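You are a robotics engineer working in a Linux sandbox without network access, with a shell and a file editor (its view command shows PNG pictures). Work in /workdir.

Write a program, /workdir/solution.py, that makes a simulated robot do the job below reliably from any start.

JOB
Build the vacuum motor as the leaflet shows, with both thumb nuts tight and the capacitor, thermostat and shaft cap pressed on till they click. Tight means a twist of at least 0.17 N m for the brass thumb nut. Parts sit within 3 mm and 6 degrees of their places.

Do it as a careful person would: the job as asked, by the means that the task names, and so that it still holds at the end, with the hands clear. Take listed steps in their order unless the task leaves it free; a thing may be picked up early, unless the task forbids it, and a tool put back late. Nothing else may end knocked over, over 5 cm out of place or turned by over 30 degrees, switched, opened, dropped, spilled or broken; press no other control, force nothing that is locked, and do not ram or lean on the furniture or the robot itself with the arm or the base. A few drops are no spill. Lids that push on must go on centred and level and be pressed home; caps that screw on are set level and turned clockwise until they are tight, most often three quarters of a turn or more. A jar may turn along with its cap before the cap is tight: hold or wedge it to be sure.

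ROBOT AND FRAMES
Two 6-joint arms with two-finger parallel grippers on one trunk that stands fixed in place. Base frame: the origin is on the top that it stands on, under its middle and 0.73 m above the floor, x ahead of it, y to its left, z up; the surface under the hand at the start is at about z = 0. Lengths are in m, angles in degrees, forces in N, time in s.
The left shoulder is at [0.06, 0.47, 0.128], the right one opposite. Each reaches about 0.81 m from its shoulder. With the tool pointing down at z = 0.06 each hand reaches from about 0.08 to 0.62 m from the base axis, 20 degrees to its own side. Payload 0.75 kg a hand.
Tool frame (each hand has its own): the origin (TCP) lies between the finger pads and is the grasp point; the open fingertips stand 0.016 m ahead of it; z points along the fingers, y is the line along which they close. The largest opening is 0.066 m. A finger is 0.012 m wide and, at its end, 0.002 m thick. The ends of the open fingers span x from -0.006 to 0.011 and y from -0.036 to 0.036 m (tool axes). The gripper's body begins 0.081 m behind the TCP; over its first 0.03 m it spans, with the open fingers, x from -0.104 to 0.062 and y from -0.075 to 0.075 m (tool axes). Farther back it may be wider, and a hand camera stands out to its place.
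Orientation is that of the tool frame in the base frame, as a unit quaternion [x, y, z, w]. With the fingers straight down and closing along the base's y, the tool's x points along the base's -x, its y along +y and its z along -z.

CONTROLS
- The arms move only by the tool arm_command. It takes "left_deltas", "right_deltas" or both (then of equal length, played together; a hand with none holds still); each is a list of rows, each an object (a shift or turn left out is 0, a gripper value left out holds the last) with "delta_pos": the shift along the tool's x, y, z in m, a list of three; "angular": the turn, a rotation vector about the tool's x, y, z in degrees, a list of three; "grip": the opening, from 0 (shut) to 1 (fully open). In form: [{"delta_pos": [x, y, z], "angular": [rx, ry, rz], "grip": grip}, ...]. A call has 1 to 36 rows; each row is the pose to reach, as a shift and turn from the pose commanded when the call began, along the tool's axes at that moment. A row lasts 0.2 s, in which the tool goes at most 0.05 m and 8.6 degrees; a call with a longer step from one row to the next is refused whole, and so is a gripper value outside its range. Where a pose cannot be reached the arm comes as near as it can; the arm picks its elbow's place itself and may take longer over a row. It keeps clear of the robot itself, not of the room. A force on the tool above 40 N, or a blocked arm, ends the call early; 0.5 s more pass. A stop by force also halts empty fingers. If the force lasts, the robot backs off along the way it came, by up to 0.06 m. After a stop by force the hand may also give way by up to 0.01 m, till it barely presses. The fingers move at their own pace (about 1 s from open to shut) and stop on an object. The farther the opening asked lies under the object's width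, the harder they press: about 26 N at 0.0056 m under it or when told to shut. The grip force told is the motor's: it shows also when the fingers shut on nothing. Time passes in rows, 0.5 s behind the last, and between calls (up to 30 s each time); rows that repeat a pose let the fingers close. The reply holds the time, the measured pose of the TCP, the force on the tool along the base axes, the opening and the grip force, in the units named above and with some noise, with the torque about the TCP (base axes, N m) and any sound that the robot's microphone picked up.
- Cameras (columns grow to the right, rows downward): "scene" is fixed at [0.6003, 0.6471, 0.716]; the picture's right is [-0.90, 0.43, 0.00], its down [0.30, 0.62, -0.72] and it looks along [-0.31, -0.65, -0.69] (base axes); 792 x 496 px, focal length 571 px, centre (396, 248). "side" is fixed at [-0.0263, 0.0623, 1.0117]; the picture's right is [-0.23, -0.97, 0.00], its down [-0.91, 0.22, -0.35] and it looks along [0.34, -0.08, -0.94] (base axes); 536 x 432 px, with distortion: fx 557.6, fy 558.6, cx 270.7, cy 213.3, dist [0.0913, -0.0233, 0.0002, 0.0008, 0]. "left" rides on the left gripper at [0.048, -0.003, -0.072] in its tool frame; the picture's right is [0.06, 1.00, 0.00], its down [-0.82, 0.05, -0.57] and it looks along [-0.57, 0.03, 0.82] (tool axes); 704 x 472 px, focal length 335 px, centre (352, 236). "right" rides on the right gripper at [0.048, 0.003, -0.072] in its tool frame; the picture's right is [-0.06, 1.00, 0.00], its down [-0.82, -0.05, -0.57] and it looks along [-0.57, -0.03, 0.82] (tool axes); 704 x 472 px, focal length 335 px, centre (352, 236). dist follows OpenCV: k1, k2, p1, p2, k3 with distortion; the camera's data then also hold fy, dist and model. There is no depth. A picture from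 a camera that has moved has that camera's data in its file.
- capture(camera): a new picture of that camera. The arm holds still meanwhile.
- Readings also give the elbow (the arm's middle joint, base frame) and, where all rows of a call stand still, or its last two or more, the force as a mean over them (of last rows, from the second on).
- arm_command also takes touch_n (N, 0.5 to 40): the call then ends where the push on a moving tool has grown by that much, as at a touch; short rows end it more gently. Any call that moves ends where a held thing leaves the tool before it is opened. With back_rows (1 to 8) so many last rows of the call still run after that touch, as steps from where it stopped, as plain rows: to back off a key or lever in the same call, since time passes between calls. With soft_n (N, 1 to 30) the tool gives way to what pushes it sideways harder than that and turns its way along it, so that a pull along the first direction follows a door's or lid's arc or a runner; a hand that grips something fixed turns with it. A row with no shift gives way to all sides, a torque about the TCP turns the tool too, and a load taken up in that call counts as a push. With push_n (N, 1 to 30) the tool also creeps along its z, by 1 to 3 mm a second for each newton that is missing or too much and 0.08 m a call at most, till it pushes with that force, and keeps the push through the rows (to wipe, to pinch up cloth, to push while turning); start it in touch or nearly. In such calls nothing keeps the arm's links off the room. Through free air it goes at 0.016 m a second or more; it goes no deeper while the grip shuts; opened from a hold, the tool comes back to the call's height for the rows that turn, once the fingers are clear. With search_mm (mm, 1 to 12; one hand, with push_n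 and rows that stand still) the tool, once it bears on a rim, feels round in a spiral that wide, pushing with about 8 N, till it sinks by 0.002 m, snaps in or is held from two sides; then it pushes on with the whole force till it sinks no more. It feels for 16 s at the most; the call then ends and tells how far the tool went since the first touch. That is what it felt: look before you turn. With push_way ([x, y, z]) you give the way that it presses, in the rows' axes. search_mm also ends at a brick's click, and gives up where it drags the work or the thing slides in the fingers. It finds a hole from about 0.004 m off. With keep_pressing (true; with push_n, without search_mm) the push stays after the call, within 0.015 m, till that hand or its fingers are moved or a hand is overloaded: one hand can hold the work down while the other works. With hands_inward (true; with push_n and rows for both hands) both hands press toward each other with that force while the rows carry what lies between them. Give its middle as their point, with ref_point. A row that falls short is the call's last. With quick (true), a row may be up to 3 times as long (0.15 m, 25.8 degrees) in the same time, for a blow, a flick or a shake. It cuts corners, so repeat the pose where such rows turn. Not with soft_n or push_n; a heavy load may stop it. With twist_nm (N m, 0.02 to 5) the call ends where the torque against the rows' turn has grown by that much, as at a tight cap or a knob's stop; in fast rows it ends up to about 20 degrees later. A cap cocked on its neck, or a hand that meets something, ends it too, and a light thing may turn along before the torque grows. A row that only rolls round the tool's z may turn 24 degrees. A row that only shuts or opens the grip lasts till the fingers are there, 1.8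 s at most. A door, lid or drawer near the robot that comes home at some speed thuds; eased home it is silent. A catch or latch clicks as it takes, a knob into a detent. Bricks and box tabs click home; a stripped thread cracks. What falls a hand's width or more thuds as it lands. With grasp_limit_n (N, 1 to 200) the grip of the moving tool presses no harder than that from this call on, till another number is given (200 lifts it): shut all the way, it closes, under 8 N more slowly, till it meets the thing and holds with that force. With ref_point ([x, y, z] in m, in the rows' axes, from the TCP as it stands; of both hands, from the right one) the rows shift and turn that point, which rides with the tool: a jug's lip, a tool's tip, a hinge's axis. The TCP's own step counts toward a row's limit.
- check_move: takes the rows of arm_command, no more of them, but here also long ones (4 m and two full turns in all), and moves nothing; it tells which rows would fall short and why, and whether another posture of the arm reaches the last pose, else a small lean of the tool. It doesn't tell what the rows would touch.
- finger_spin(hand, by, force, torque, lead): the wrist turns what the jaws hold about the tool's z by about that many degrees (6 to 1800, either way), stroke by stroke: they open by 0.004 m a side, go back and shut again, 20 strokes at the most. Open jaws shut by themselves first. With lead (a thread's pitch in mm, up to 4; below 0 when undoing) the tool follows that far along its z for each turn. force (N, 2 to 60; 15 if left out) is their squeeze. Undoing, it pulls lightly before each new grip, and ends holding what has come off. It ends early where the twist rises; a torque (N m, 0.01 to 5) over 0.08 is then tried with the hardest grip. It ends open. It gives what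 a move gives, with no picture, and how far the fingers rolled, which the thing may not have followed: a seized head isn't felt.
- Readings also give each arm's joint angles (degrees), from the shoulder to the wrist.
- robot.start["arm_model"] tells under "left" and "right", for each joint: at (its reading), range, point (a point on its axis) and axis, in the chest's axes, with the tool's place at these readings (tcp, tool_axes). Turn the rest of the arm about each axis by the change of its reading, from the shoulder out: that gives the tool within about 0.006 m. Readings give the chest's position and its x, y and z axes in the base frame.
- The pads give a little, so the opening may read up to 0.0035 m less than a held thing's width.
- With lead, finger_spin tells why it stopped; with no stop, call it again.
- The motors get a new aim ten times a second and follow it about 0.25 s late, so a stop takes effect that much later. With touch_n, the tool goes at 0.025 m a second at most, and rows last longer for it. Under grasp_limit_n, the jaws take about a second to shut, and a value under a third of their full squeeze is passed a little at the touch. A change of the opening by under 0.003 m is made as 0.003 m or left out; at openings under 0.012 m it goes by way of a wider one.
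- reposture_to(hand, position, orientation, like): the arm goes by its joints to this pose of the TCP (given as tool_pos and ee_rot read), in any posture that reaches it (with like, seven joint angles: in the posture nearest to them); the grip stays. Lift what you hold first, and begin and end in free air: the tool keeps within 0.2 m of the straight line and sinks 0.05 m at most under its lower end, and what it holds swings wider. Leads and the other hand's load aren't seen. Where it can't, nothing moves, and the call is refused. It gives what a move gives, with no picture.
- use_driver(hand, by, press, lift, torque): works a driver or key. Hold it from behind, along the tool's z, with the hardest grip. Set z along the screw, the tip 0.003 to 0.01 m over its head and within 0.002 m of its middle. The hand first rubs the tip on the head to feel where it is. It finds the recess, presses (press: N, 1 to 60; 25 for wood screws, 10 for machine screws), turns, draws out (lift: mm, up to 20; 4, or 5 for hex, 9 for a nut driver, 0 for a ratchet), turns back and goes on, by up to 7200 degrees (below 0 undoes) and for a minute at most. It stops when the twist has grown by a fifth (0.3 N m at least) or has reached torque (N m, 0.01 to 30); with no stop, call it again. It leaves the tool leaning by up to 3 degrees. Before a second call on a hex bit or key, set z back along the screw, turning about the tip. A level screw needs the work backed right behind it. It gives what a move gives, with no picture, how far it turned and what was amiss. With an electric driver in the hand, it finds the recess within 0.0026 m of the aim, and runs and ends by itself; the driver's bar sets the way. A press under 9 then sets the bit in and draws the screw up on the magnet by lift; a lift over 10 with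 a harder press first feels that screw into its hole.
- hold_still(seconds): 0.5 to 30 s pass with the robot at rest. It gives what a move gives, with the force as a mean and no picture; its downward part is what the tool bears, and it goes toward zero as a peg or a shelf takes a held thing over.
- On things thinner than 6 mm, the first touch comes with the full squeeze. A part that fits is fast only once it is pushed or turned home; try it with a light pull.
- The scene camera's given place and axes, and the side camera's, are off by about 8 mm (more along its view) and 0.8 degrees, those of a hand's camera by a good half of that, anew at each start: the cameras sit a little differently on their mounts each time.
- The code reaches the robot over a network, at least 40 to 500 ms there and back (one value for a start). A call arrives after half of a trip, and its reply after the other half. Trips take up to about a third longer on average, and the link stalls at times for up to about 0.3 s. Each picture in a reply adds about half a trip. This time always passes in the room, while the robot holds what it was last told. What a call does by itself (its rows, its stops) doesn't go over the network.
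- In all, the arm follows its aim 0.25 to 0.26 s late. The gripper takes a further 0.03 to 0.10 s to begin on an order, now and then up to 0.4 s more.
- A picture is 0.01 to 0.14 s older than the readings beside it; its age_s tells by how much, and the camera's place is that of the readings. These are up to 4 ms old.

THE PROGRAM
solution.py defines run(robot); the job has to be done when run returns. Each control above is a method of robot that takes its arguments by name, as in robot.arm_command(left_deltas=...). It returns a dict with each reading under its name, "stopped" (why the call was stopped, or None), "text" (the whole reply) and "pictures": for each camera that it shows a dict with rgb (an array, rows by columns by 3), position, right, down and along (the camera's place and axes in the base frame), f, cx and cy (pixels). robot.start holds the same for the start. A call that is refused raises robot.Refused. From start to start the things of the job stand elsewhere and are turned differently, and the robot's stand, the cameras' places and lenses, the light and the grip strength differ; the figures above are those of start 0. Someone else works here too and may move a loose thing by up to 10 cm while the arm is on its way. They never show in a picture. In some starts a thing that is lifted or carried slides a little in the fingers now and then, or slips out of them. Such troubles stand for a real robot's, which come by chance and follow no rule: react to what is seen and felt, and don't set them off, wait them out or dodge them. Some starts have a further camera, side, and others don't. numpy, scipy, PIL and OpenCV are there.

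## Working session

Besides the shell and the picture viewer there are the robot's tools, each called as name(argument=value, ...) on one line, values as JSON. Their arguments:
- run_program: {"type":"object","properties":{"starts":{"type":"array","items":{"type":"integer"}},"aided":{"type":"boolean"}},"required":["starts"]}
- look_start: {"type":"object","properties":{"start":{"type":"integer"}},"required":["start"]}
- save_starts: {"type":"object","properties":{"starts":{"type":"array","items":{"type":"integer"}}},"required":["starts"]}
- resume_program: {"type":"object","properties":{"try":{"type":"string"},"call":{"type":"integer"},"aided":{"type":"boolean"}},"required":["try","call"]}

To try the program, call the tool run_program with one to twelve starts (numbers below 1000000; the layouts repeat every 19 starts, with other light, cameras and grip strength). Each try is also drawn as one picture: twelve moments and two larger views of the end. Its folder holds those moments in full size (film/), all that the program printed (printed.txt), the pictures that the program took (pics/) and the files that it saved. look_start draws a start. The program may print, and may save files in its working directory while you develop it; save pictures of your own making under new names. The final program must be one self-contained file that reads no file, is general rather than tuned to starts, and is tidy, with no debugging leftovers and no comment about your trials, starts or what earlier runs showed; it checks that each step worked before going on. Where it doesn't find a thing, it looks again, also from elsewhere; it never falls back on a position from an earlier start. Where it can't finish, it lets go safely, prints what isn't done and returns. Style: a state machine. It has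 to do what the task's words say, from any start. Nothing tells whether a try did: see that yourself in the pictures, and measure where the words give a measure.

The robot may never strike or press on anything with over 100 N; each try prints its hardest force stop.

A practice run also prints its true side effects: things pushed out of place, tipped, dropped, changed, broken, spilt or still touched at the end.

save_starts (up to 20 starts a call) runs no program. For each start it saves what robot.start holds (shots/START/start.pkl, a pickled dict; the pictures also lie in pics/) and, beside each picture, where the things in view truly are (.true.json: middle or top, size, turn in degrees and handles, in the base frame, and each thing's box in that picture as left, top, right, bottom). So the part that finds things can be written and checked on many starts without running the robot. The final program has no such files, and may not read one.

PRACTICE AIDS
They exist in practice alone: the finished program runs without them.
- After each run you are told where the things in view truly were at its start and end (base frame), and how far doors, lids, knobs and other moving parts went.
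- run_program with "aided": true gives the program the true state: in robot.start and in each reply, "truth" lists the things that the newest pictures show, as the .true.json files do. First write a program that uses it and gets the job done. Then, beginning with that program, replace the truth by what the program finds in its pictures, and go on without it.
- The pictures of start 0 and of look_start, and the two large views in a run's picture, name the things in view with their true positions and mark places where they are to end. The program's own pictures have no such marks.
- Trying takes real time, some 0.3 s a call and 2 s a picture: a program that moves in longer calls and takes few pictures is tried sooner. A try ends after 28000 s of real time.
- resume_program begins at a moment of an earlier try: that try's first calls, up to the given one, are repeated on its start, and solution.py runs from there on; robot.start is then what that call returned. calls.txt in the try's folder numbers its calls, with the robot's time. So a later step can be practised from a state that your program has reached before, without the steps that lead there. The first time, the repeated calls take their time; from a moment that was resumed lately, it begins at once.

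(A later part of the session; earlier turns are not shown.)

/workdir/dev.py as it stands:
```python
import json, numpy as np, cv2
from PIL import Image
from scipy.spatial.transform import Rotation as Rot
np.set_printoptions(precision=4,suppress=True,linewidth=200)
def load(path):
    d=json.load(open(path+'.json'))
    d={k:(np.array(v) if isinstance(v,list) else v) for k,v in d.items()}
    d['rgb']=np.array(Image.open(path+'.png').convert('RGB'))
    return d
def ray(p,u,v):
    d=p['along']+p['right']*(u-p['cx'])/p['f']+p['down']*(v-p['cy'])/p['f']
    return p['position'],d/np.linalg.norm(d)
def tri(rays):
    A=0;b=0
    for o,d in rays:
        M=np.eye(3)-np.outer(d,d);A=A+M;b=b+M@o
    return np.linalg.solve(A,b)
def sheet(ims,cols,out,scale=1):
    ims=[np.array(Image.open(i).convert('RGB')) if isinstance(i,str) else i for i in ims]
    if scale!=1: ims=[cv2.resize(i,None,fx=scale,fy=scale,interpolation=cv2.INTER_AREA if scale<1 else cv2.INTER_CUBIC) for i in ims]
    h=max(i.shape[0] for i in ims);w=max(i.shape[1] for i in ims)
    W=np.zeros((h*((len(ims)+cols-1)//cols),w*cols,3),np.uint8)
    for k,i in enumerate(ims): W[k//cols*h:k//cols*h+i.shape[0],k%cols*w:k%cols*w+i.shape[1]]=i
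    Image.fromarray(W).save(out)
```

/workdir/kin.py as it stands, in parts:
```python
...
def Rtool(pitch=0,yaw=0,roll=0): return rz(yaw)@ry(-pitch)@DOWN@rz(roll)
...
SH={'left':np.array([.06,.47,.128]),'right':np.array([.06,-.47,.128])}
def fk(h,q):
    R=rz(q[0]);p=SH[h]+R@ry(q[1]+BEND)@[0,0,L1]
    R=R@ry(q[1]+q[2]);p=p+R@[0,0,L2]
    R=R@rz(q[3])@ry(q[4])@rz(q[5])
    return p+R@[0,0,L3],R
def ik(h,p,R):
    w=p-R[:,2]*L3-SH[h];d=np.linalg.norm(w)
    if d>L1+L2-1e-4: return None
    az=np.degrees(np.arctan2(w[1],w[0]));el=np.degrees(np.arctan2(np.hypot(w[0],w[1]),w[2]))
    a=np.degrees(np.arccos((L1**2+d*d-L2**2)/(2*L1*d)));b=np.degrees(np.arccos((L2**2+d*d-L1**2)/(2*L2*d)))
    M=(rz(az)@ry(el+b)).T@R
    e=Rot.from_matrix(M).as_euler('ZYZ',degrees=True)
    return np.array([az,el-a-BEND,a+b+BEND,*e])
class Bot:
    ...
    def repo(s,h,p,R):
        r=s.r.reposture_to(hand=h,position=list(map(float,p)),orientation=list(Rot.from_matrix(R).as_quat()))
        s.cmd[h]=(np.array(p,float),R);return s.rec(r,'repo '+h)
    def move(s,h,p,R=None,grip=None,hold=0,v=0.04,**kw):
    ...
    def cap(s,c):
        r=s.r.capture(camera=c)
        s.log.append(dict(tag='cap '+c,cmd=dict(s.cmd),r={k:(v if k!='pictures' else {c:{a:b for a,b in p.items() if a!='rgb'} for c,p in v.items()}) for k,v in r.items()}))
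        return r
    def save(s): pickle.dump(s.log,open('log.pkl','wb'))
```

View /workdir/v/a.png

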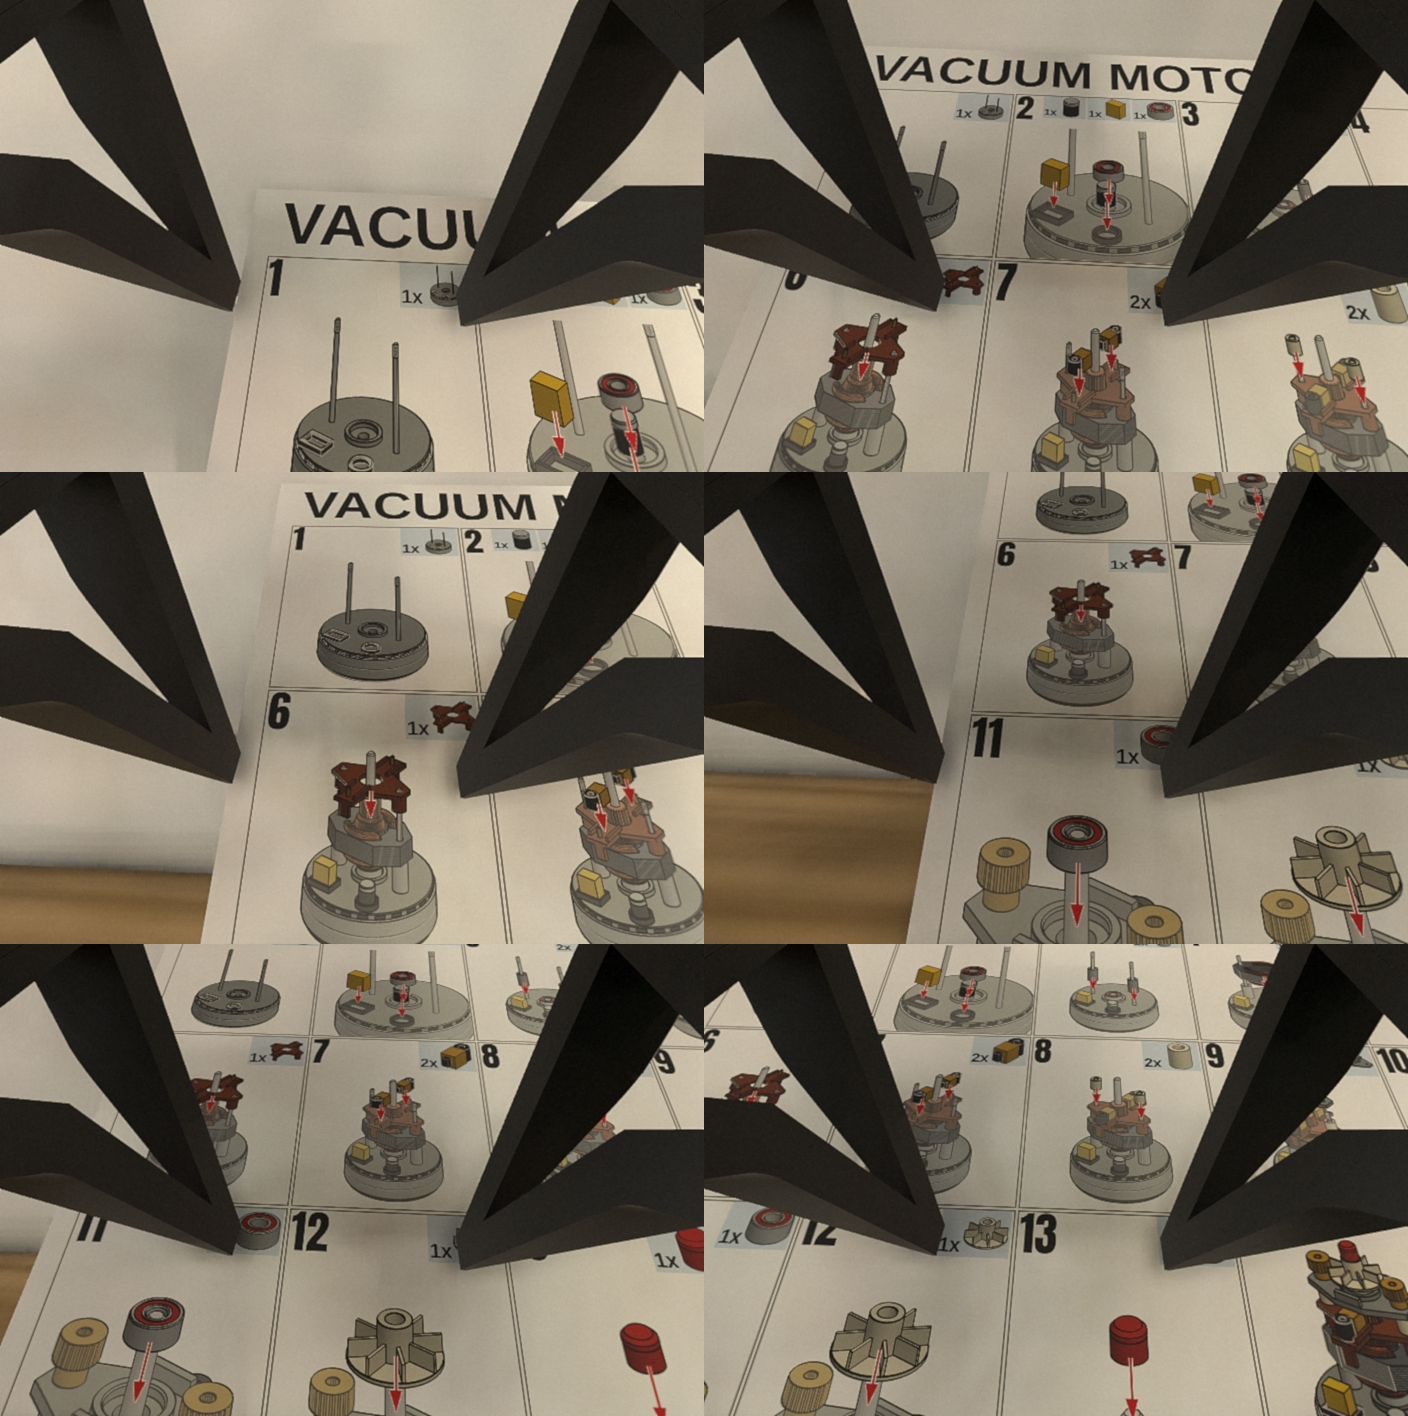

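View /workdir/v/b.png

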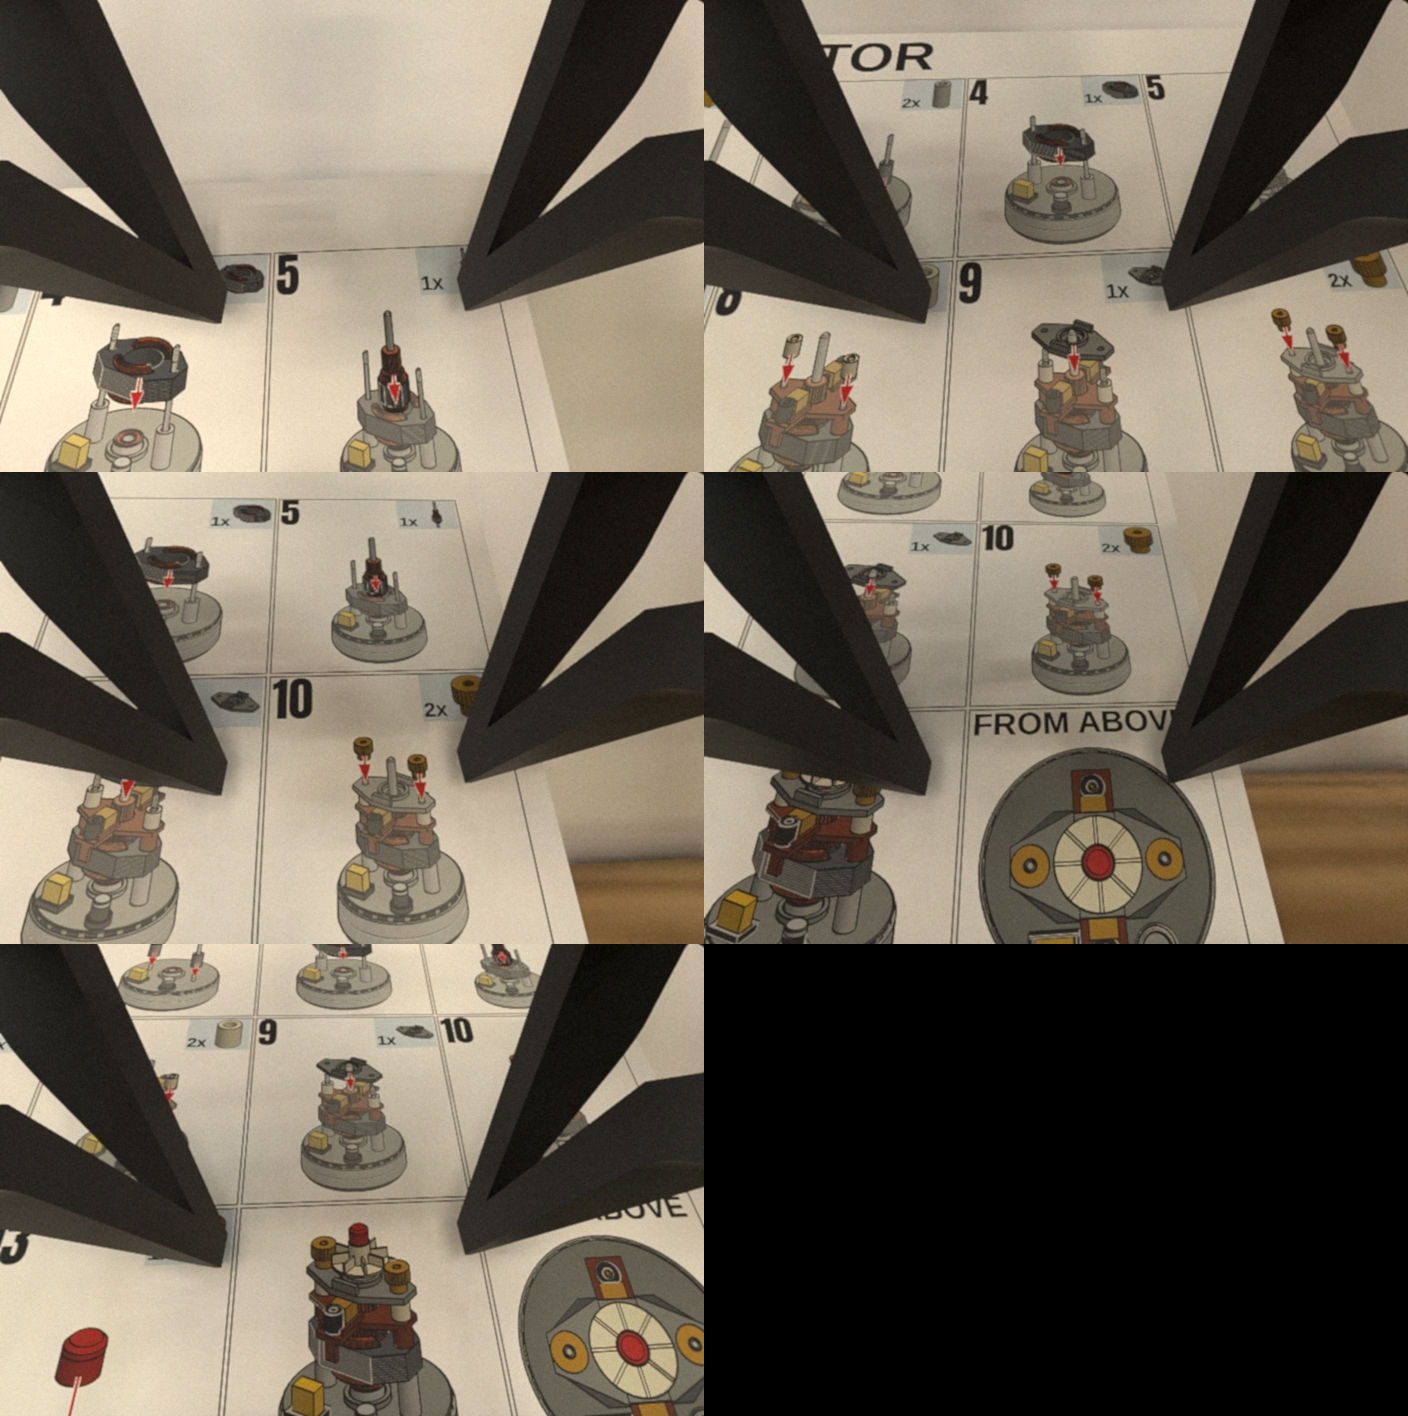

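```bash
cd /workdir; python3 -c "
import json,glob
S=set()
for f in glob.glob('shots/*/pics/*.true.json'):
    for t in json.load(open(f))['things']: S.add((t['name'],tuple(t['size']),tuple(sorted(t))))
for s in sorted(S):print(s[:2])
"
cat > an1.py <<'EOF'
from dev import *
from kin import *
L=pickle.load(open('runs/003_start0/log.pkl','rb'))
def jac(h,q):
    p,R=fk(h,q);J=[]
    for i in range(6):
        d=np.zeros(6);d[i]=1e-3;p2,R2=fk(h,q+d)
        J.append(np.r_[p2-p,Rot.from_matrix(R2@R.T).as_rotvec()]/np.radians(1e-3))
    return np.array(J).T
D=[]
for i,l in enumerate(L):
    h='left';r=l['r']
    if i<28: continue
    qc=ik(h,*l['cmd'][h]);qm=ik(h,np.array(r[h+'_tool_pos']),Rot.from_quat(r[h+'_ee_rot']).as_matrix())
    tau=jac(h,qm).T@np.r_[r[h+'_contact_force'],r[h+'_moment']]
    D.append((qc,qm,tau))
    if i<66 or i in range(100,130,2) or i>150: print(i,l['tag'],r['t'],(np.array(r[h+'_tool_pos'])-l['cmd'][h][0])*1000,np.round(qm-qc,2),np.round(tau,2))
print(qm,r[h+'_joint angles'])
qc,qm,tau=map(np.array,zip(*D))
for j in range(6):
    e=np.radians(qm-qc)[:,j];A=np.c_[e,np.ones_like(e)];c=np.linalg.lstsq(A,tau[:,j],rcond=None)[0];print(j,c,np.std(A@c-tau[:,j]),np.degrees(np.percentile(e,[2,98])))
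EOF
python3 an1.py
```

```text
('armature', (0.037, 0.037, 0.16))
('armature', (0.037, 0.037, 0.16))
('ball bearing', (0.026, 0.026, 0.012))
('ball bearing', (0.026, 0.026, 0.012))
('brass thumb nut', (0.022, 0.022, 0.022))
('brass thumb nut', (0.022, 0.022, 0.022))
('brush plate', (0.094, 0.104, 0.034))
('brush plate', (0.094, 0.104, 0.034))
('carbon brush', (0.016, 0.036, 0.018))
('carbon brush', (0.016, 0.036, 0.018))
('cooling fan', (0.05, 0.05, 0.024))
('cooling fan', (0.05, 0.05, 0.024))
('end bracket', (0.098, 0.054, 0.014))
('end bracket', (0.098, 0.054, 0.014))
('field coil', (0.092, 0.056, 0.036))
('field coil', (0.092, 0.056, 0.036))
('long steel spacer', (0.016, 0.016, 0.032))
('long steel spacer', (0.016, 0.016, 0.032))
('motor housing', (0.132, 0.132, 0.159))
('motor housing', (0.132, 0.132, 0.159))
('short nylon spacer', (0.016, 0.016, 0.019))
('short nylon spacer', (0.016, 0.016, 0.019))
28 move left 35.6 [-3.5  5.9 -3.8] [ 0.26 -0.29  1.12  0.01  0.47  0.37] [-0.2   0.67  3.3  -0.08  2.2   0.03]
29 move left 36.5 [-3.8  4.2 -3.6] [ 0.09 -0.27  1.05 -0.08  0.27  0.21] [-0.19  0.76  3.36 -0.1   2.06  0.02]
30 move left 37.4 [-3.3  3.6 -4.6] [ 0.03 -0.05  0.95  0.01  0.23  0.03] [ 0.01  1.    3.63  0.02  2.16 -0.01]
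31 move left 38.3 [-4.7  3.  -5.5] [-0.18 -0.13  1.24  0.01  0.03 -0.18] [-0.4   0.82  3.52 -0.27  2.25 -0.05]
32 move left 39.3 [-4.4  2.2 -5.7] [-0.23  0.02  1.08  0.01  0.03 -0.23] [-0.23  0.7   3.19 -0.13  1.99  0.  ]
33 move left 40.2 [-5.   2.  -5.8] [-0.31 -0.03  1.17  0.01 -0.   -0.31] [-0.15  1.11  3.47 -0.12  1.95 -0.05]
34 move left 41.1 [-4.3  0.9 -6. ] [-0.35  0.1   1.03  0.02 -0.16 -0.35] [-0.31  1.04  3.73 -0.14  2.09 -0.01]
35 move left 42.0 [-4.5  1.6 -7. ] [-0.26  0.06  1.28 -0.06 -0.28 -0.25] [-0.21  1.01  3.25 -0.16  1.83 -0.05]
36 move left 42.8 [-4.1  2.  -6.5] [-0.21 -0.01  1.27  0.02 -0.29 -0.22] [ 0.18  0.6   3.25  0.09  1.97 -0.03]
37 move left 43.7 [-1.9  1.9 -6.4] [ 0.04  0.25  0.91 -0.06 -0.27  0.05] [ 0.14  0.43  1.95  0.05  1.19 -0.03]
38 move left 44.6 [-0.1  1.6 -6.3] [ 0.19  0.53  0.52 -0.06 -0.16  0.2 ] [ 0.47 -0.59 -0.72  0.18 -0.08 -0.01]
39 move left 45.5 [ 1.1  1.2 -6.4] [ 0.27  0.75  0.25 -0.06 -0.11  0.28] [ 0.06 -0.64 -1.8   0.02 -0.78 -0.02]
40 move left 46.4 [ 2.4  0.5 -6.9] [ 0.29  1.08 -0.09  0.02 -0.03  0.29] [ 0.28 -0.6  -2.6   0.13 -1.5   0.02]
41 move left 47.3 [ 1.4  0.8 -9.4] [ 0.26  1.36  0.05 -0.06  0.13  0.27] [ 0.17  0.01 -3.49  0.09 -2.26  0.03]
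42 move left 48.1 [  1.    0.7 -10.1] [0.17 1.39 0.15 0.02 0.08 0.17] [ 0.29  0.28 -3.09  0.17 -2.08  0.04]
43 move left 49.0 [  1.    0.7 -10.3] [0.17 1.4  0.19 0.01 0.04 0.17] [ 0.19  0.11 -3.46  0.07 -2.25 -0.01]
44 move left 49.9 [  0.7   0.6 -10.5] [ 0.14  1.38  0.26  0.   -0.01  0.14] [ 0.11 -0.09 -3.68  0.05 -2.28  0.01]
45 move left 50.8 [  2.3   0.  -10.5] [ 0.24  1.67 -0.12  0.    0.07  0.24] [ 0.11  0.24 -3.34  0.03 -2.25  0.  ]
46 move left 51.7 [  2.6   0.9 -10. ] [ 0.38  1.57 -0.08 -0.    0.13  0.38] [-0.13  0.12 -3.26 -0.07 -2.14  0.  ]
47 move left 52.6 [ 1.1  0.4 -9.9] [ 0.17  1.44  0.08 -0.01  0.1   0.17] [ 0.04 -0.08 -3.29 -0.   -1.95  0.  ]
48 move left 53.4 [ 1.3  0.3 -9.9] [ 0.18  1.48  0.04 -0.02  0.11  0.19] [ 0.27 -0.2  -3.96  0.13 -2.37  0.01]
49 move left 54.3 [  2.3   0.1 -10.6] [ 0.23  1.61  0.01  0.06 -0.08  0.22] [ 0.39 -0.06 -3.32  0.25 -2.09  0.05]
50 move left 55.2 [  0.8   0.1 -10.2] [ 0.07  1.4   0.21  0.05 -0.07  0.07] [ 0.14 -0.22 -3.52  0.06 -2.06  0.01]
51 move left 56.1 [  0.9  -0.1 -10.6] [ 0.07  1.45  0.22  0.04 -0.14  0.06] [ 0.08 -0.37 -3.72  0.08 -2.09  0.03]
52 move left 57.0 [  0.8  -0.1 -10.5] [ 0.06  1.44  0.23  0.04 -0.13  0.05] [ 0.11  0.   -3.32  0.05 -2.03  0.02]
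53 move left 57.9 [ -1.3   0.  -10.4] [-0.16  1.15  0.57  0.04 -0.18 -0.17] [ 0.11  0.84 -1.04  0.09 -1.1   0.03]
54 move left 58.8 [ -3.2   0.  -10.3] [-0.38  0.91  0.86  0.04 -0.22 -0.38] [0.15 0.92 1.05 0.06 0.22 0.  ]
55 move left 59.6 [-2.7  0.  -8.3] [-0.33  0.69  0.74  0.05 -0.21 -0.33] [-0.04  1.23  2.54 -0.05  0.8  -0.01]
56 move left 60.6 [-3.3  0.9 -7.7] [-0.3   0.37  1.03  0.06 -0.34 -0.2 ] [-0.28  1.27  3.28 -0.16  1.42 -0.04]
57 move left 61.4 [-4.   0.7 -6.6] [-0.36  0.11  1.14 -0.01 -0.44 -0.35] [-0.    0.95  3.43 -0.06  1.8  -0.06]
58 move left 62.4 [-3.4  0.7 -6.6] [-0.33  0.13  1.11  0.07 -0.51 -0.34] [ 0.09  0.51  3.18  0.05  1.74 -0.  ]
59 move left 63.2 [-2.8  1.7 -6.8] [-0.12  0.03  1.28 -0.   -0.66 -0.12] [-0.03  0.71  3.35 -0.02  1.73  0.01]
60 move left 64.3 [-2.9  1.2 -6.4] [-0.18  0.06  1.16 -0.   -0.57 -0.18] [ 0.19  0.75  2.54  0.09  1.19 -0.04]
61 move left 65.2 [-2.   0.  -6.4] [-0.21  0.34  0.8  -0.   -0.49 -0.21] [-0.27  0.14  1.33 -0.16  0.85 -0.02]
62 move left 66.1 [-0.9 -0.8 -6.4] [-0.18  0.59  0.48  0.   -0.42 -0.18] [-0.12 -0.17 -0.99 -0.09 -0.73 -0.02]
63 move left 67.0 [ 0.3 -1.4 -6.6] [-0.17  0.89  0.14  0.09 -0.3  -0.07] [-0.51 -0.4  -2.49 -0.28 -1.58  0.  ]
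64 move left 67.9 [ 0.1 -1.  -8.3] [-0.06  1.07  0.24 -0.07 -0.26 -0.05] [ 0.3  -0.41 -3.11  0.12 -1.87 -0.03]
65 move left 68.8 [ 0.5 -2.6 -8.3] [-0.24  1.39 -0.16  0.02 -0.1  -0.24] [ 0.09 -0.53 -3.19 -0.   -1.9  -0.01]
100 move left 100.0 [ -0.8   0.9 -14.3] [ 0.01  1.35  1.02  0.   -0.43  0.01] [ 0.17  1.72  1.17  0.11 -0.43  0.02]
102 move left 101.7 [-0.3  0.3 -9.8] [-0.    1.31  0.21  0.    0.26 -0.  ] [ 0.08  0.21 -1.64  0.05 -1.03 -0.  ]
104 move left 103.5 [ 0.3 -0.3 -8.2] [-0.    1.13  0.13  0.    0.04 -0.  ] [ 0.04 -0.43 -2.93 -0.01 -1.56 -0.01]
106 move left 105.3 [ 0.4 -0.1 -7.3] [-0.01  0.95  0.19  0.08 -0.08 -0.02] [ 0.1  -0.68 -2.55  0.08 -1.15  0.01]
108 move left 107.1 [ 0.   0.2 -6.5] [ 0.02  0.79  0.24  0.   -0.06  0.02] [-0.05 -1.1  -2.88 -0.04 -1.16 -0.01]
110 move left 108.8 [-0.3  0.8 -5.9] [0.05 0.67 0.28 0.   0.02 0.05] [-0.06 -0.98 -2.8  -0.04 -1.14  0.  ]
112 move left 110.6 [-0.3  0.8 -4.7] [0.05 0.53 0.22 0.   0.05 0.05] [-0.16 -0.84 -2.34 -0.09 -0.94  0.  ]
114 move left 112.4 [ 0.   0.6 -3.2] [0.06 0.45 0.04 0.   0.16 0.06] [ 0.08 -1.19 -2.06  0.05 -0.52 -0.  ]
116 move left 114.2 [-0.3  0.8 -2.2] [ 0.1   0.3   0.04 -0.08  0.23  0.11] [-0.31 -0.87 -1.53 -0.19 -0.34  0.01]
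118 move left 115.9 [-0.5  0.9 -6.5] [ 0.04  0.47  0.66  0.   -0.48  0.04] [-0.01 -0.11  0.81 -0.03  0.37 -0.04]
120 move left 117.7 [ -1.6   2.2 -10.2] [ 0.06  0.59  1.23  0.   -0.68  0.06] [-0.22  1.1   2.39 -0.11  0.79 -0.02]
122 move left 119.5 [ -2.1   2.5 -12. ] [ 0.04  0.73  1.39  0.   -0.66  0.04] [0.15 1.33 2.07 0.11 0.46 0.01]
124 move left 121.3 [ -1.9   2.2 -12.2] [-0.01  0.83  1.3   0.08 -0.59 -0.02] [-0.25  1.62  2.53 -0.13  0.65  0.04]
126 hold 132.6 [ -1.1   1.5 -10.1] [ 0.04  0.69  1.06  0.   -0.62  0.04] [-0.15  0.7   0.64 -0.07 -0.07  0.02]
128 move left 137.6 [ 0.4037 -0.5396 -4.7175] [-0.12  1.06 -0.31  0.08  0.56 -0.26] [-0.76 -0.21 -2.95 -0.03 -1.55 -0.04]
151 move left 192.1 [-0.3812 -0.3951 -4.984 ] [-0.32  0.9  -0.01  0.47  0.13 -0.38] [-0.04 -0.1  -2.79 -0.09 -1.63  0.04]
152 move left 194.0 [-3.4945  3.4945 -7.9178] [ 0.03  0.01  1.41 -0.08 -0.58  0.09] [ 0.11  0.75  3.    0.1   1.24 -0.04]
153 move left 196.3 [-4.2562  1.0819 -6.1867] [-0.15 -0.23  1.53 -0.21 -0.54  0.31] [-0.08  0.88  3.39 -0.12  1.79  0.01]
154 move left 198.6 [ 0.7381  0.1245 -6.1415] [-0.06  1.11  0.01  0.23  0.17  0.06] [ 0.2  -0.01 -2.86  0.12 -1.77  0.01]
155 move left 201.2 [-0.3569 -0.0848 -3.2577] [ 0.01  0.39  0.11 -0.11  0.03  0.37] [-0.2  -1.29 -1.8  -0.11 -0.45  0.1 ]
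156 move left 203.3 [-2.6118  1.9198 -9.8734] [ 0.13  0.51  1.08 -0.26 -0.36  0.02] [ 0.39  1.08  1.89 -0.27  0.53 -0.06]
157 move left 205.2 [-2.5842  4.0424 -6.2748] [0.18 0.12 0.89 0.02 0.09 0.11] [ 0.17  0.75  3.26 -0.05  1.82  0.06]
158 move left 208.3 [ 1.4331 -1.6307 -5.384 ] [-0.36  1.09 -0.06  0.33 -0.28 -0.56] [ 0.33 -0.18 -2.71  0.06 -1.98  0.02]
159 move left 210.4 [-2.6122  2.1277 -7.5166] [-0.12  0.16  1.11  0.24 -0.26 -0.26] [-0.28  0.37  2.94  0.12  1.58 -0.04]
160 move left 214.1 [-2.4919  1.0156 -5.2809] [ 0.06  0.28  0.65 -0.23 -0.02  0.41] [-0.3   0.63  3.26 -0.3   1.81 -0.01]
161 move left 216.7 [  0.6775   2.2313 -11.8454] [ 0.43  1.41  0.68 -0.1  -0.04  0.23] [-0.17  1.42  0.52 -0.12 -0.75 -0.03]
162 move left 218.8 [-0.1672  0.232  -7.5737] [-0.11  1.16  0.18  0.24 -0.09 -0.56] [ 0.54 -0.16 -2.65  0.06 -1.36  0.02]
163 move left 222.5 [-3.2227  1.824  -7.2573] [-0.12  0.01  1.24  0.04 -0.38 -0.04] [ 0.67  1.01  3.38 -0.27  1.52 -0.06]
164 move left 224.8 [ 2.6725  1.2608 -8.4313] [ 0.43  1.1   0.35  0.13 -0.25  0.04] [-0.07  0.18 -2.04  0.11 -1.52 -0.01]
165 move left 227.1 [-2.948   2.3379 -7.7528] [ 0.02  0.02  1.38 -0.04 -0.61  0.1 ] [-0.05  0.45  2.41 -0.    1.36  0.04]
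166 move left 229.0 [-2.6295  1.249  -4.7341] [-0.17  0.35  0.37 -0.05  0.38 -0.36] [-0.29 -0.02 -2.92 -0.2  -1.54 -0.08]
[-44.5932 -23.8551 130.2004   4.1954  51.7842  18.5602] [44.6, -23.8, 0.0, 130.2, -4.2, 51.8, -18.5]
0 [20.3735  0.0402] 0.24169780136716598 [-0.5084  0.317 ]
1 [-9.5969  0.4459] 0.7809774327783409 [-0.1846  1.6034]
2 [286.7704  -3.0828] 1.1969939963138219 [-0.1253  1.4152]
3 [ 6.1072 -0.0078] 0.13018649333007482 [-0.2422  0.4117]
4 [-121.1449   -0.5519] 1.377342293970771 [-0.6622  0.4052]
5 [ 0.9148 -0.0023] 0.030589937842375958 [-0.6647  0.3701]
```

```bash
cd /workdir; cat > exp.py <<'EOF'
def run(robot):
    b=Bot(robot);t0=time.time()
    parts={'left':[('coil',.38,.355,.05),('spacer',.225,.331,.045),('thermo',.2,.35,.03),('spacer2',.164,.183,.035),('capac',.095,.225,.03),('arm',.347,.14,.05),('plate',.46,.205,.05),('brush',.482,.014,.032)],
           'right':[('fan',.368,-.362,.04),('nut',.44,-.28,.036),('nylon',.385,-.265,.035),('bearing',.335,-.269,.03),('brush',.367,-.181,.035),('bracket',.435,-.16,.03),('nylonl',.205,-.022,.03)]}
    for h in parts:
        b.repo(h,[0.3,0.25 if h=='left' else -0.3,0.2],Rtool(0))
        for n,x,y,z in parts[h]:
            az=np.degrees(np.arctan2(y-SH[h][1],x-SH[h][0]))
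            big=0.02 if n in('coil','arm','plate','bracket') else 0
            views=[(0,az,0),(40,az,0),(-20,az,0),(0,az,90 if h=='right' else -90)]
            if n in('thermo','spacer','capac'): views=[(0,az,0),(-20,az,0),(0,az,-90)]
            b.move(h,[x,y,0.14],Rtool(10,az))
            for pit,yaw,roll in views:
                R=Rtool(pit,yaw,roll)
                p=np.array([x,y,z+0.012])-R[:,2]*(0.022+big)
                if ik(h,p,R) is None: continue
                try:
                    b.move(h,p,R,hold=1);b.cap(h);print(len(b.log),h,n,pit,roll)
                except robot.Refused as e: print(e)
            b.move(h,[x,y,0.14],Rtool(10,az))
        # housing
        sg=1 if h=='left' else -1
        b.move(h,[0.3,0.15*sg,0.21],Rtool(20,-50*sg))
        az=np.degrees(np.arctan2(-.01-SH[h][1],.32-SH[h][0]))
        for pit,yaw,roll,p in[(10,az,0,[.3,.03*sg,.205]),(20,0,0,[.28,0,.205]),(0,0,0,[.24,0,.2]),(0,0,0,[.24,0,.12]),(20,0,0,[.26,0,.1]),(45,0,0,[.23,0,.09]),(0,0,0,[.2,0.1*sg,.15]),(30,az,0,[.28,.09*sg,.12]),(50,az,0,[.26,.11*sg,.08])]:
            if b.move(h,p,Rtool(pit,yaw,roll),hold=1): b.cap(h);print(len(b.log),h,'housing',pit,yaw,p)
        b.move(h,[0.3,0.3*sg,0.2],Rtool(0,0))
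    b.save();print(time.time()-t0)
EOF
cat kin.py exp.py > solution.py
```

```text
(no output)
```

run_program(starts=[0])

```text
start 0: the program ran to its end; ended at 248 s after 178 calls; force stops 0; side effects: none; picture: runs/004_start0/film.png
truly, at the start (base frame, m): motor housing middle [0.32, -0.01, 0.092], turned -90.0 degrees; ball bearing middle [0.201, 0.069, 0.006], turned 59.0 degrees; ball bearing middle [0.335, -0.269, 0.018], turned -4.0 degrees; long steel spacer middle [0.164, 0.183, 0.016], turned -170.0 degrees; short nylon spacer middle [0.385, -0.265, 0.022], turned 82.0 degrees; long steel spacer middle [0.225, 0.331, 0.028], turned 29.0 degrees; short nylon spacer middle [0.205, -0.022, 0.008], turned 90.0 degrees; field coil middle [0.38, 0.355, 0.03], turned -152.0 degrees; armature middle [0.347, 0.14, 0.03], turned 137.0 degrees; brush plate middle [0.46, 0.205, 0.029], turned -90.0 degrees; carbon brush middle [0.367, -0.181, 0.021], turned -65.0 degrees; carbon brush middle [0.482, 0.014, 0.021], turned 124.0 degrees; end bracket middle [0.435, -0.16, 0.019], turned -90.0 degrees; cooling fan middle [0.368, -0.362, 0.024], turned 114.0 degrees; brass thumb nut middle [0.44, -0.28, 0.023], turned -44.0 degrees; brass thumb nut middle [0.495, -0.297, 0.023], turned 94.0 degrees
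truly, at the end (base frame, m): motor housing middle [0.334, -0.015, 0.092], turned -107.0 degrees; ball bearing middle [0.201, 0.069, 0.006], turned 59.0 degrees; ball bearing middle [0.335, -0.269, 0.018], turned -4.0 degrees; long steel spacer middle [0.164, 0.183, 0.016], turned -170.0 degrees; short nylon spacer middle [0.385, -0.265, 0.022], turned 82.0 degrees; long steel spacer middle [0.225, 0.331, 0.028], turned 30.0 degrees; short nylon spacer middle [0.205, -0.022, 0.008], turned 90.0 degrees; field coil middle [0.38, 0.355, 0.03], turned -152.0 degrees; armature middle [0.347, 0.14, 0.03], turned 137.0 degrees; brush plate middle [0.46, 0.205, 0.029], turned -90.0 degrees; carbon brush middle [0.367, -0.181, 0.021], turned -65.0 degrees; carbon brush middle [0.482, 0.014, 0.021], turned 125.0 degrees; end bracket middle [0.435, -0.16, 0.019], turned -90.0 degrees; cooling fan middle [0.446, -0.327, 0.024], turned 114.0 degrees; brass thumb nut middle [0.44, -0.28, 0.023], turned -44.0 degrees; brass thumb nut middle [0.495, -0.297, 0.023], turned 94.0 degrees
4 left coil 0 0
6 left coil 40 0
8 left coil -20 0
10 left coil 0 -90
14 left spacer 0 0
16 left spacer -20 0
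18 left spacer 0 -90
22 left thermo 0 0
24 left thermo -20 0
26 left thermo 0 -90
30 left spacer2 0 0
32 left spacer2 40 0
34 left spacer2 -20 0
36 left spacer2 0 -90
40 left capac 0 0
42 left capac -20 0
44 left capac 0 -90
48 left arm 0 0
50 left arm 40 0
52 left arm -20 0
54 left arm 0 -90
58 left plate 0 0
60 left plate 40 0
62 left plate -20 0
64 left plate 0 -90
unreachable [0.482, 0.014, 0.14]
67 left brush 40 0
unreachable [0.482, 0.014, 0.14]
70 left housing 10 -61.557071375636646 [0.3, 0.03, 0.205]
72 left housing 20 0 [0.28, 0, 0.205]
74 left housing 0 0 [0.24, 0, 0.2]
76 left housing 0 0 [0.24, 0, 0.12]
78 left housing 20 0 [0.26, 0, 0.1]
80 left housing 45 0 [0.23, 0, 0.09]
82 left housing 0 0 [0.2, 0.1, 0.15]
84 left housing 30 -61.557071375636646 [0.28, 0.09, 0.12]
85 move left None ["left hand out of reach, approached as far as the arm can: row 3 (row 3: the arm can't take that pose from this posture; short by 0.011 m and 4.0 degrees)"]
86 left housing 50 -61.557071375636646 [0.26, 0.11, 0.08]
91 right fan 0 0
93 right fan 40 0
95 right fan -20 0
97 right fan 0 90
101 right nut 0 0
103 right nut 40 0
105 right nut -20 0
107 right nut 0 90
111 right nylon 0 0
113 right nylon 40 0
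115 right nylon -20 0
117 right nylon 0 90
121 right bearing 0 0
123 right bearing 40 0
125 right bearing -20 0
127 right bearing 0 90
131 right brush 0 0
133 right brush 40 0
135 right brush -20 0
137 right brush 0 90
141 right bracket 0 0
143 right bracket 40 0
145 right bracket -20 0
147 right bracket 0 90
151 right nylonl 0 0
153 right nylonl 40 0
155 right nylonl -20 0
157 right nylonl 0 90
161 right housing 10 60.52411099675425 [0.3, -0.03, 0.205]
163 right housing 20 0 [0.28, 0, 0.205]
165 right housing 0 0 [0.24, 0, 0.2]
167 right housing 0 0 [0.24, 0, 0.12]
169 right housing 20 0 [0.26, 0, 0.1]
171 right housing 45 0 [0.23, 0, 0.09]
173 right housing 0 0 [0.2, -0.1, 0.15]
175 right housing 30 60.52411099675425 [0.28, -0.09, 0.12]
177 right housing 50 60.52411099675425 [0.26, -0.11, 0.08]
178 move right None ["right hand out of reach, approached as far as the arm can: row 1 (row 1: the arm can't take that pose from this posture; short by 0.01 m and 3.0 degrees)"]
129.27744007110596
```

```bash
cd /workdir; cat >> dev.py <<'EOF'
import glob
def pics(run):
    return [f[:-4] for f in sorted(glob.glob(f'runs/{run}*/pics/*.png')) if not f.split('/')[-1].startswith('000_')]
EOF
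python3 -c "
from dev import *
F=pics('004');print(len(F))
ims=[load(f)['rgb'] for f in F]
c=[i[0:280,172:532] for i in ims]
sheet(c[:4]+c[17:25]+c[25:26]+c[7:10],4,'v/a.png',1.1)
sheet(c[4:7]+c[10:17]+c[35:39]+c[39:63],7,'v/b.png',0.75)
print([f[-10:] for f in F[26:35]])
"
```

```text
72
['s/086_left', 's/089_left', 's/091_left', 's/093_left', 's/095_left', 's/098_left', 's/100_left', 's/102_left', 's/105_left']
```

View /workdir/v/a.png

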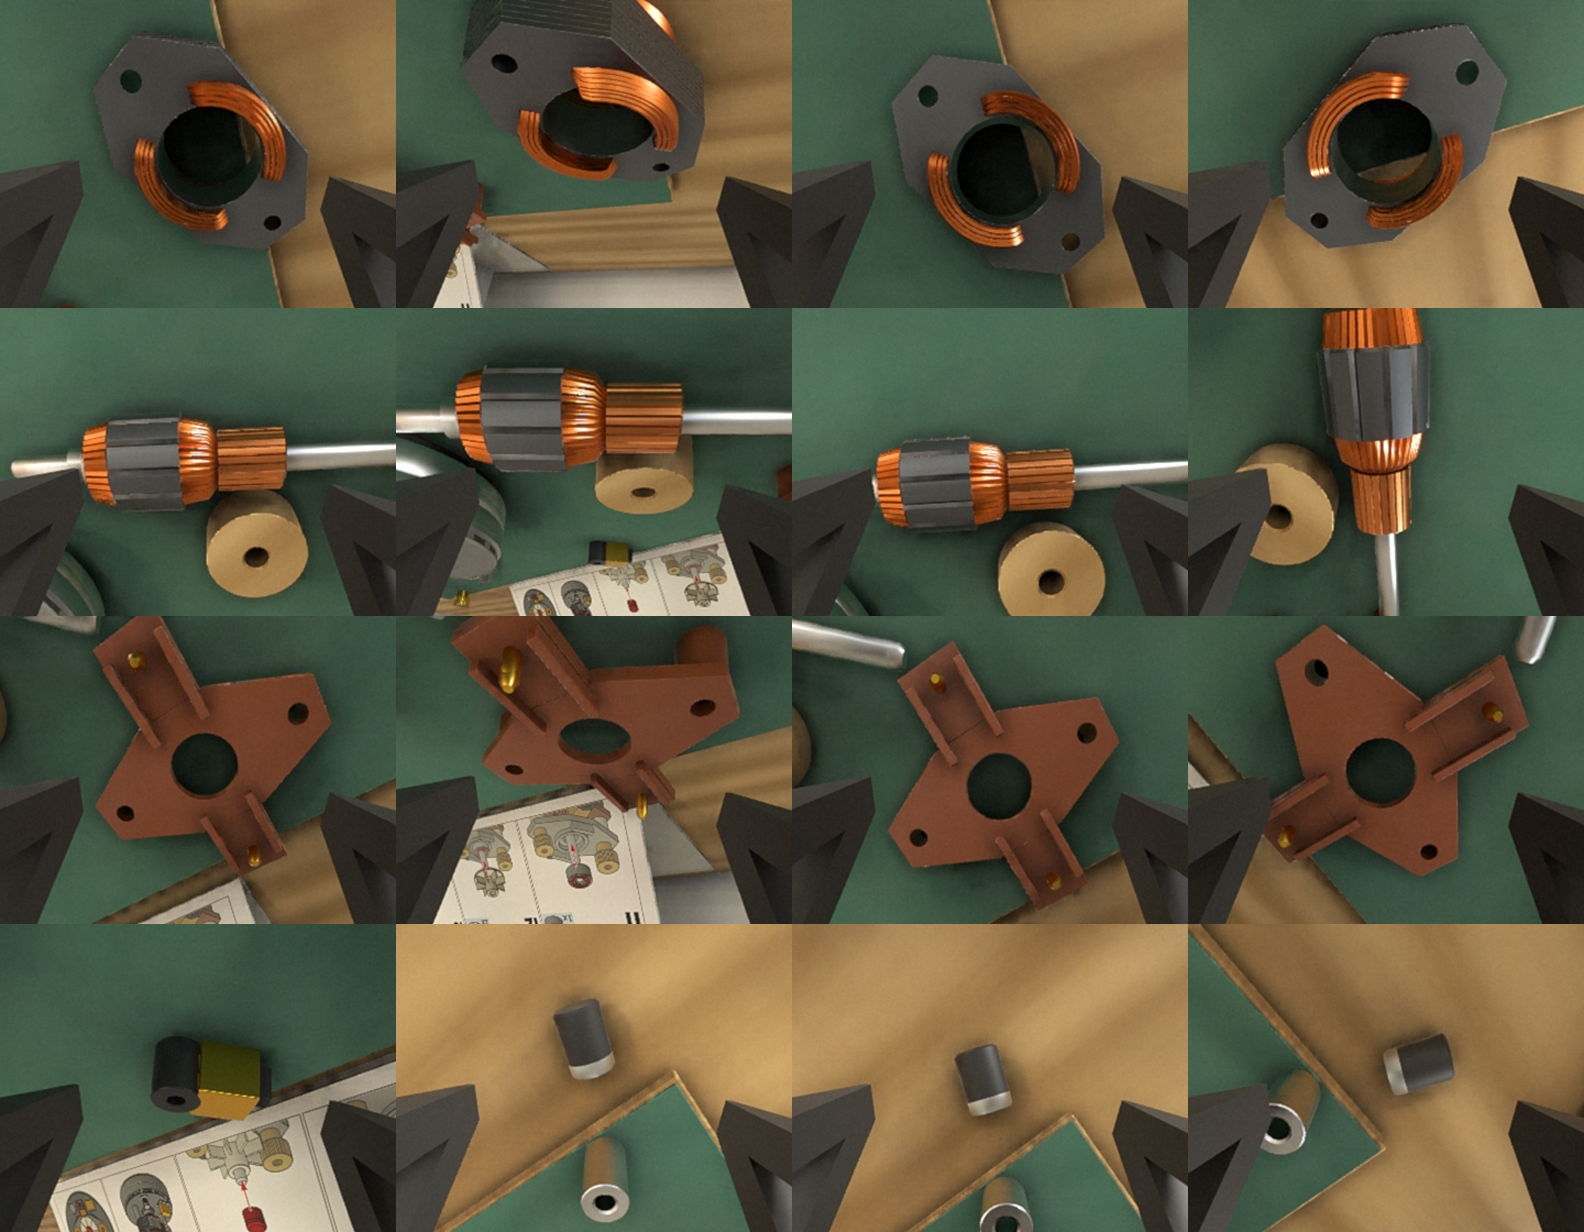

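View /workdir/v/b.png

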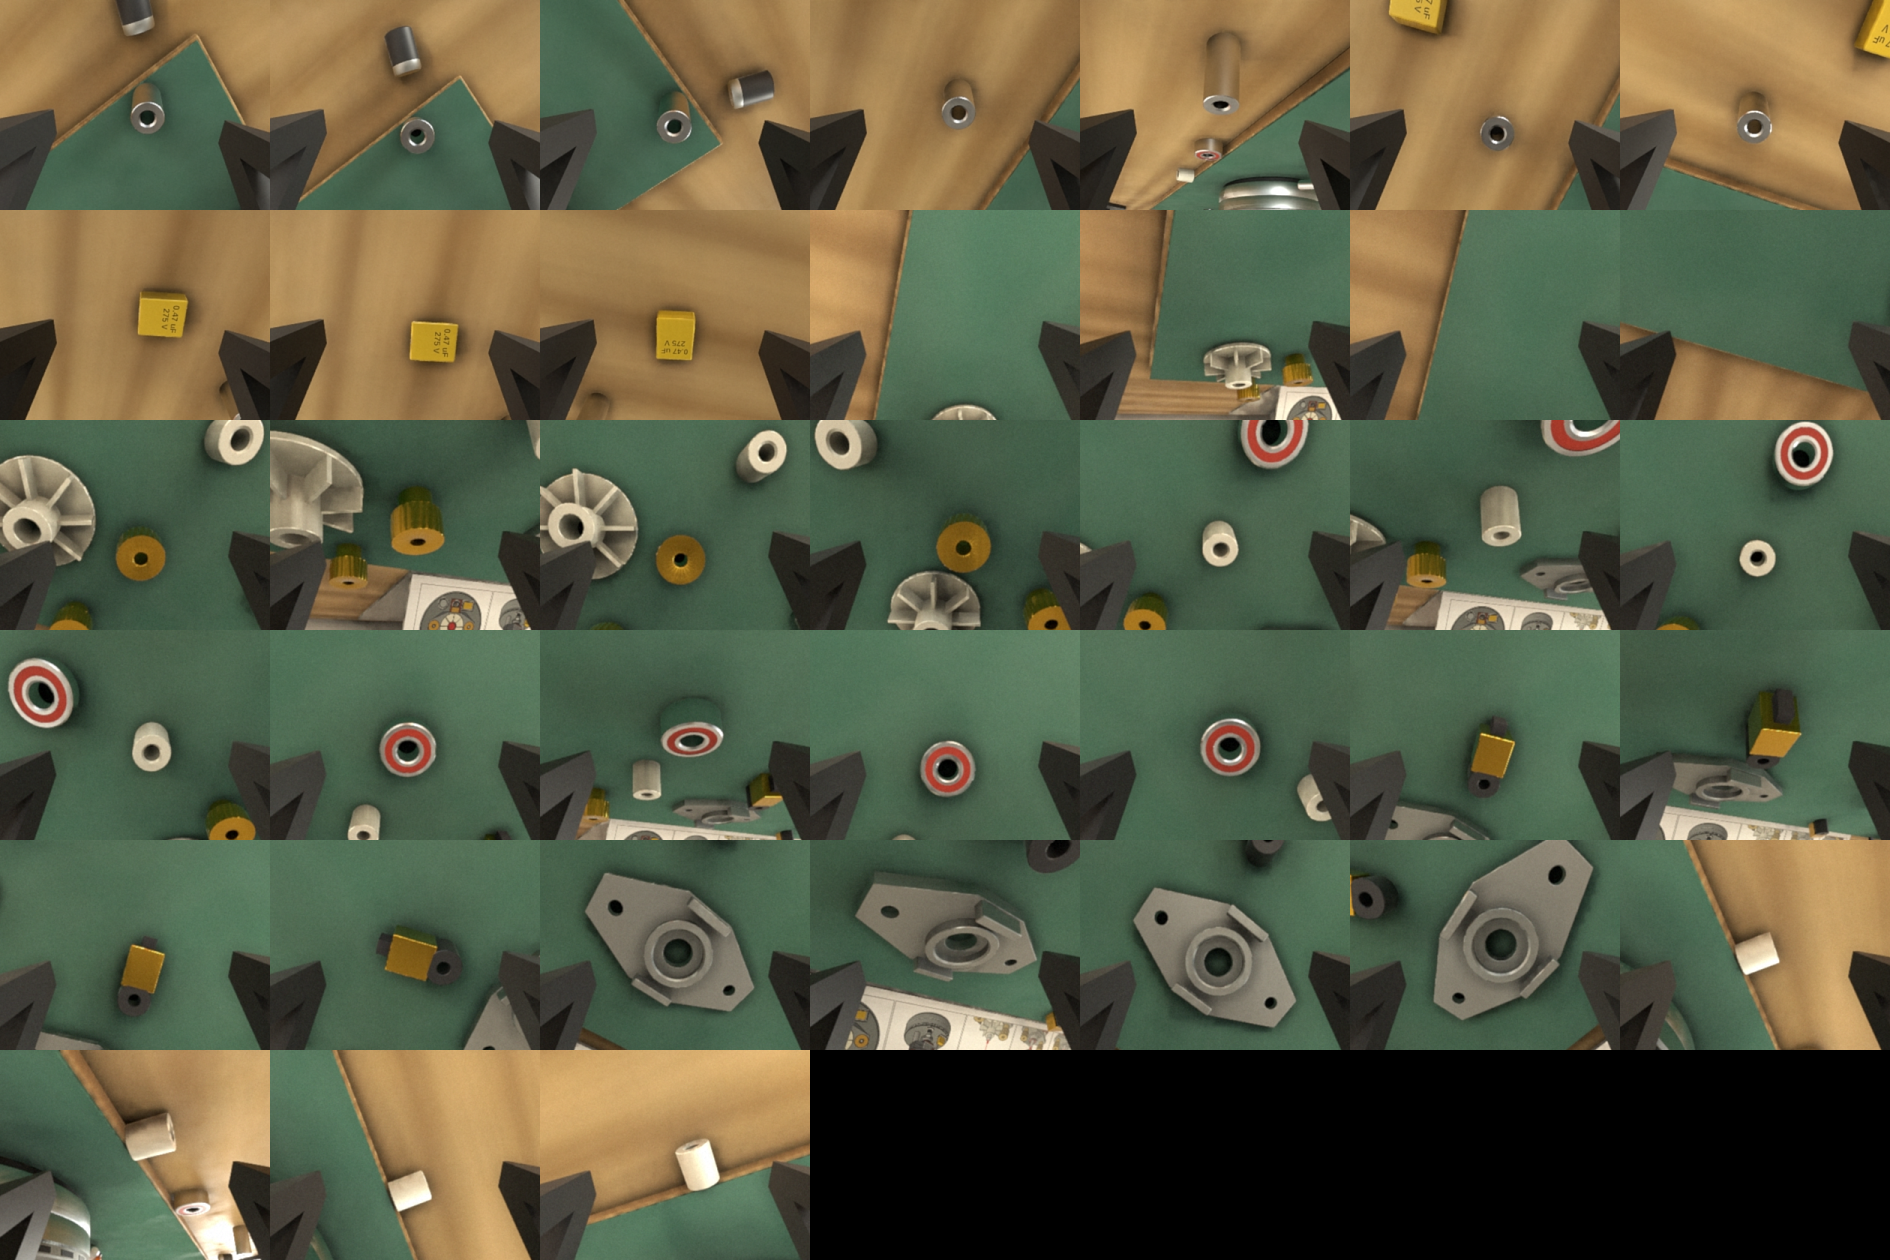

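```bash
cd /workdir; python3 -c "
from dev import *
F=pics('004')
sheet([F[i]+'.png' for i in(26,28,29,31,33,34,63,66,68)],3,'v/a.png',0.9)
"
```

```text
(no output)
```

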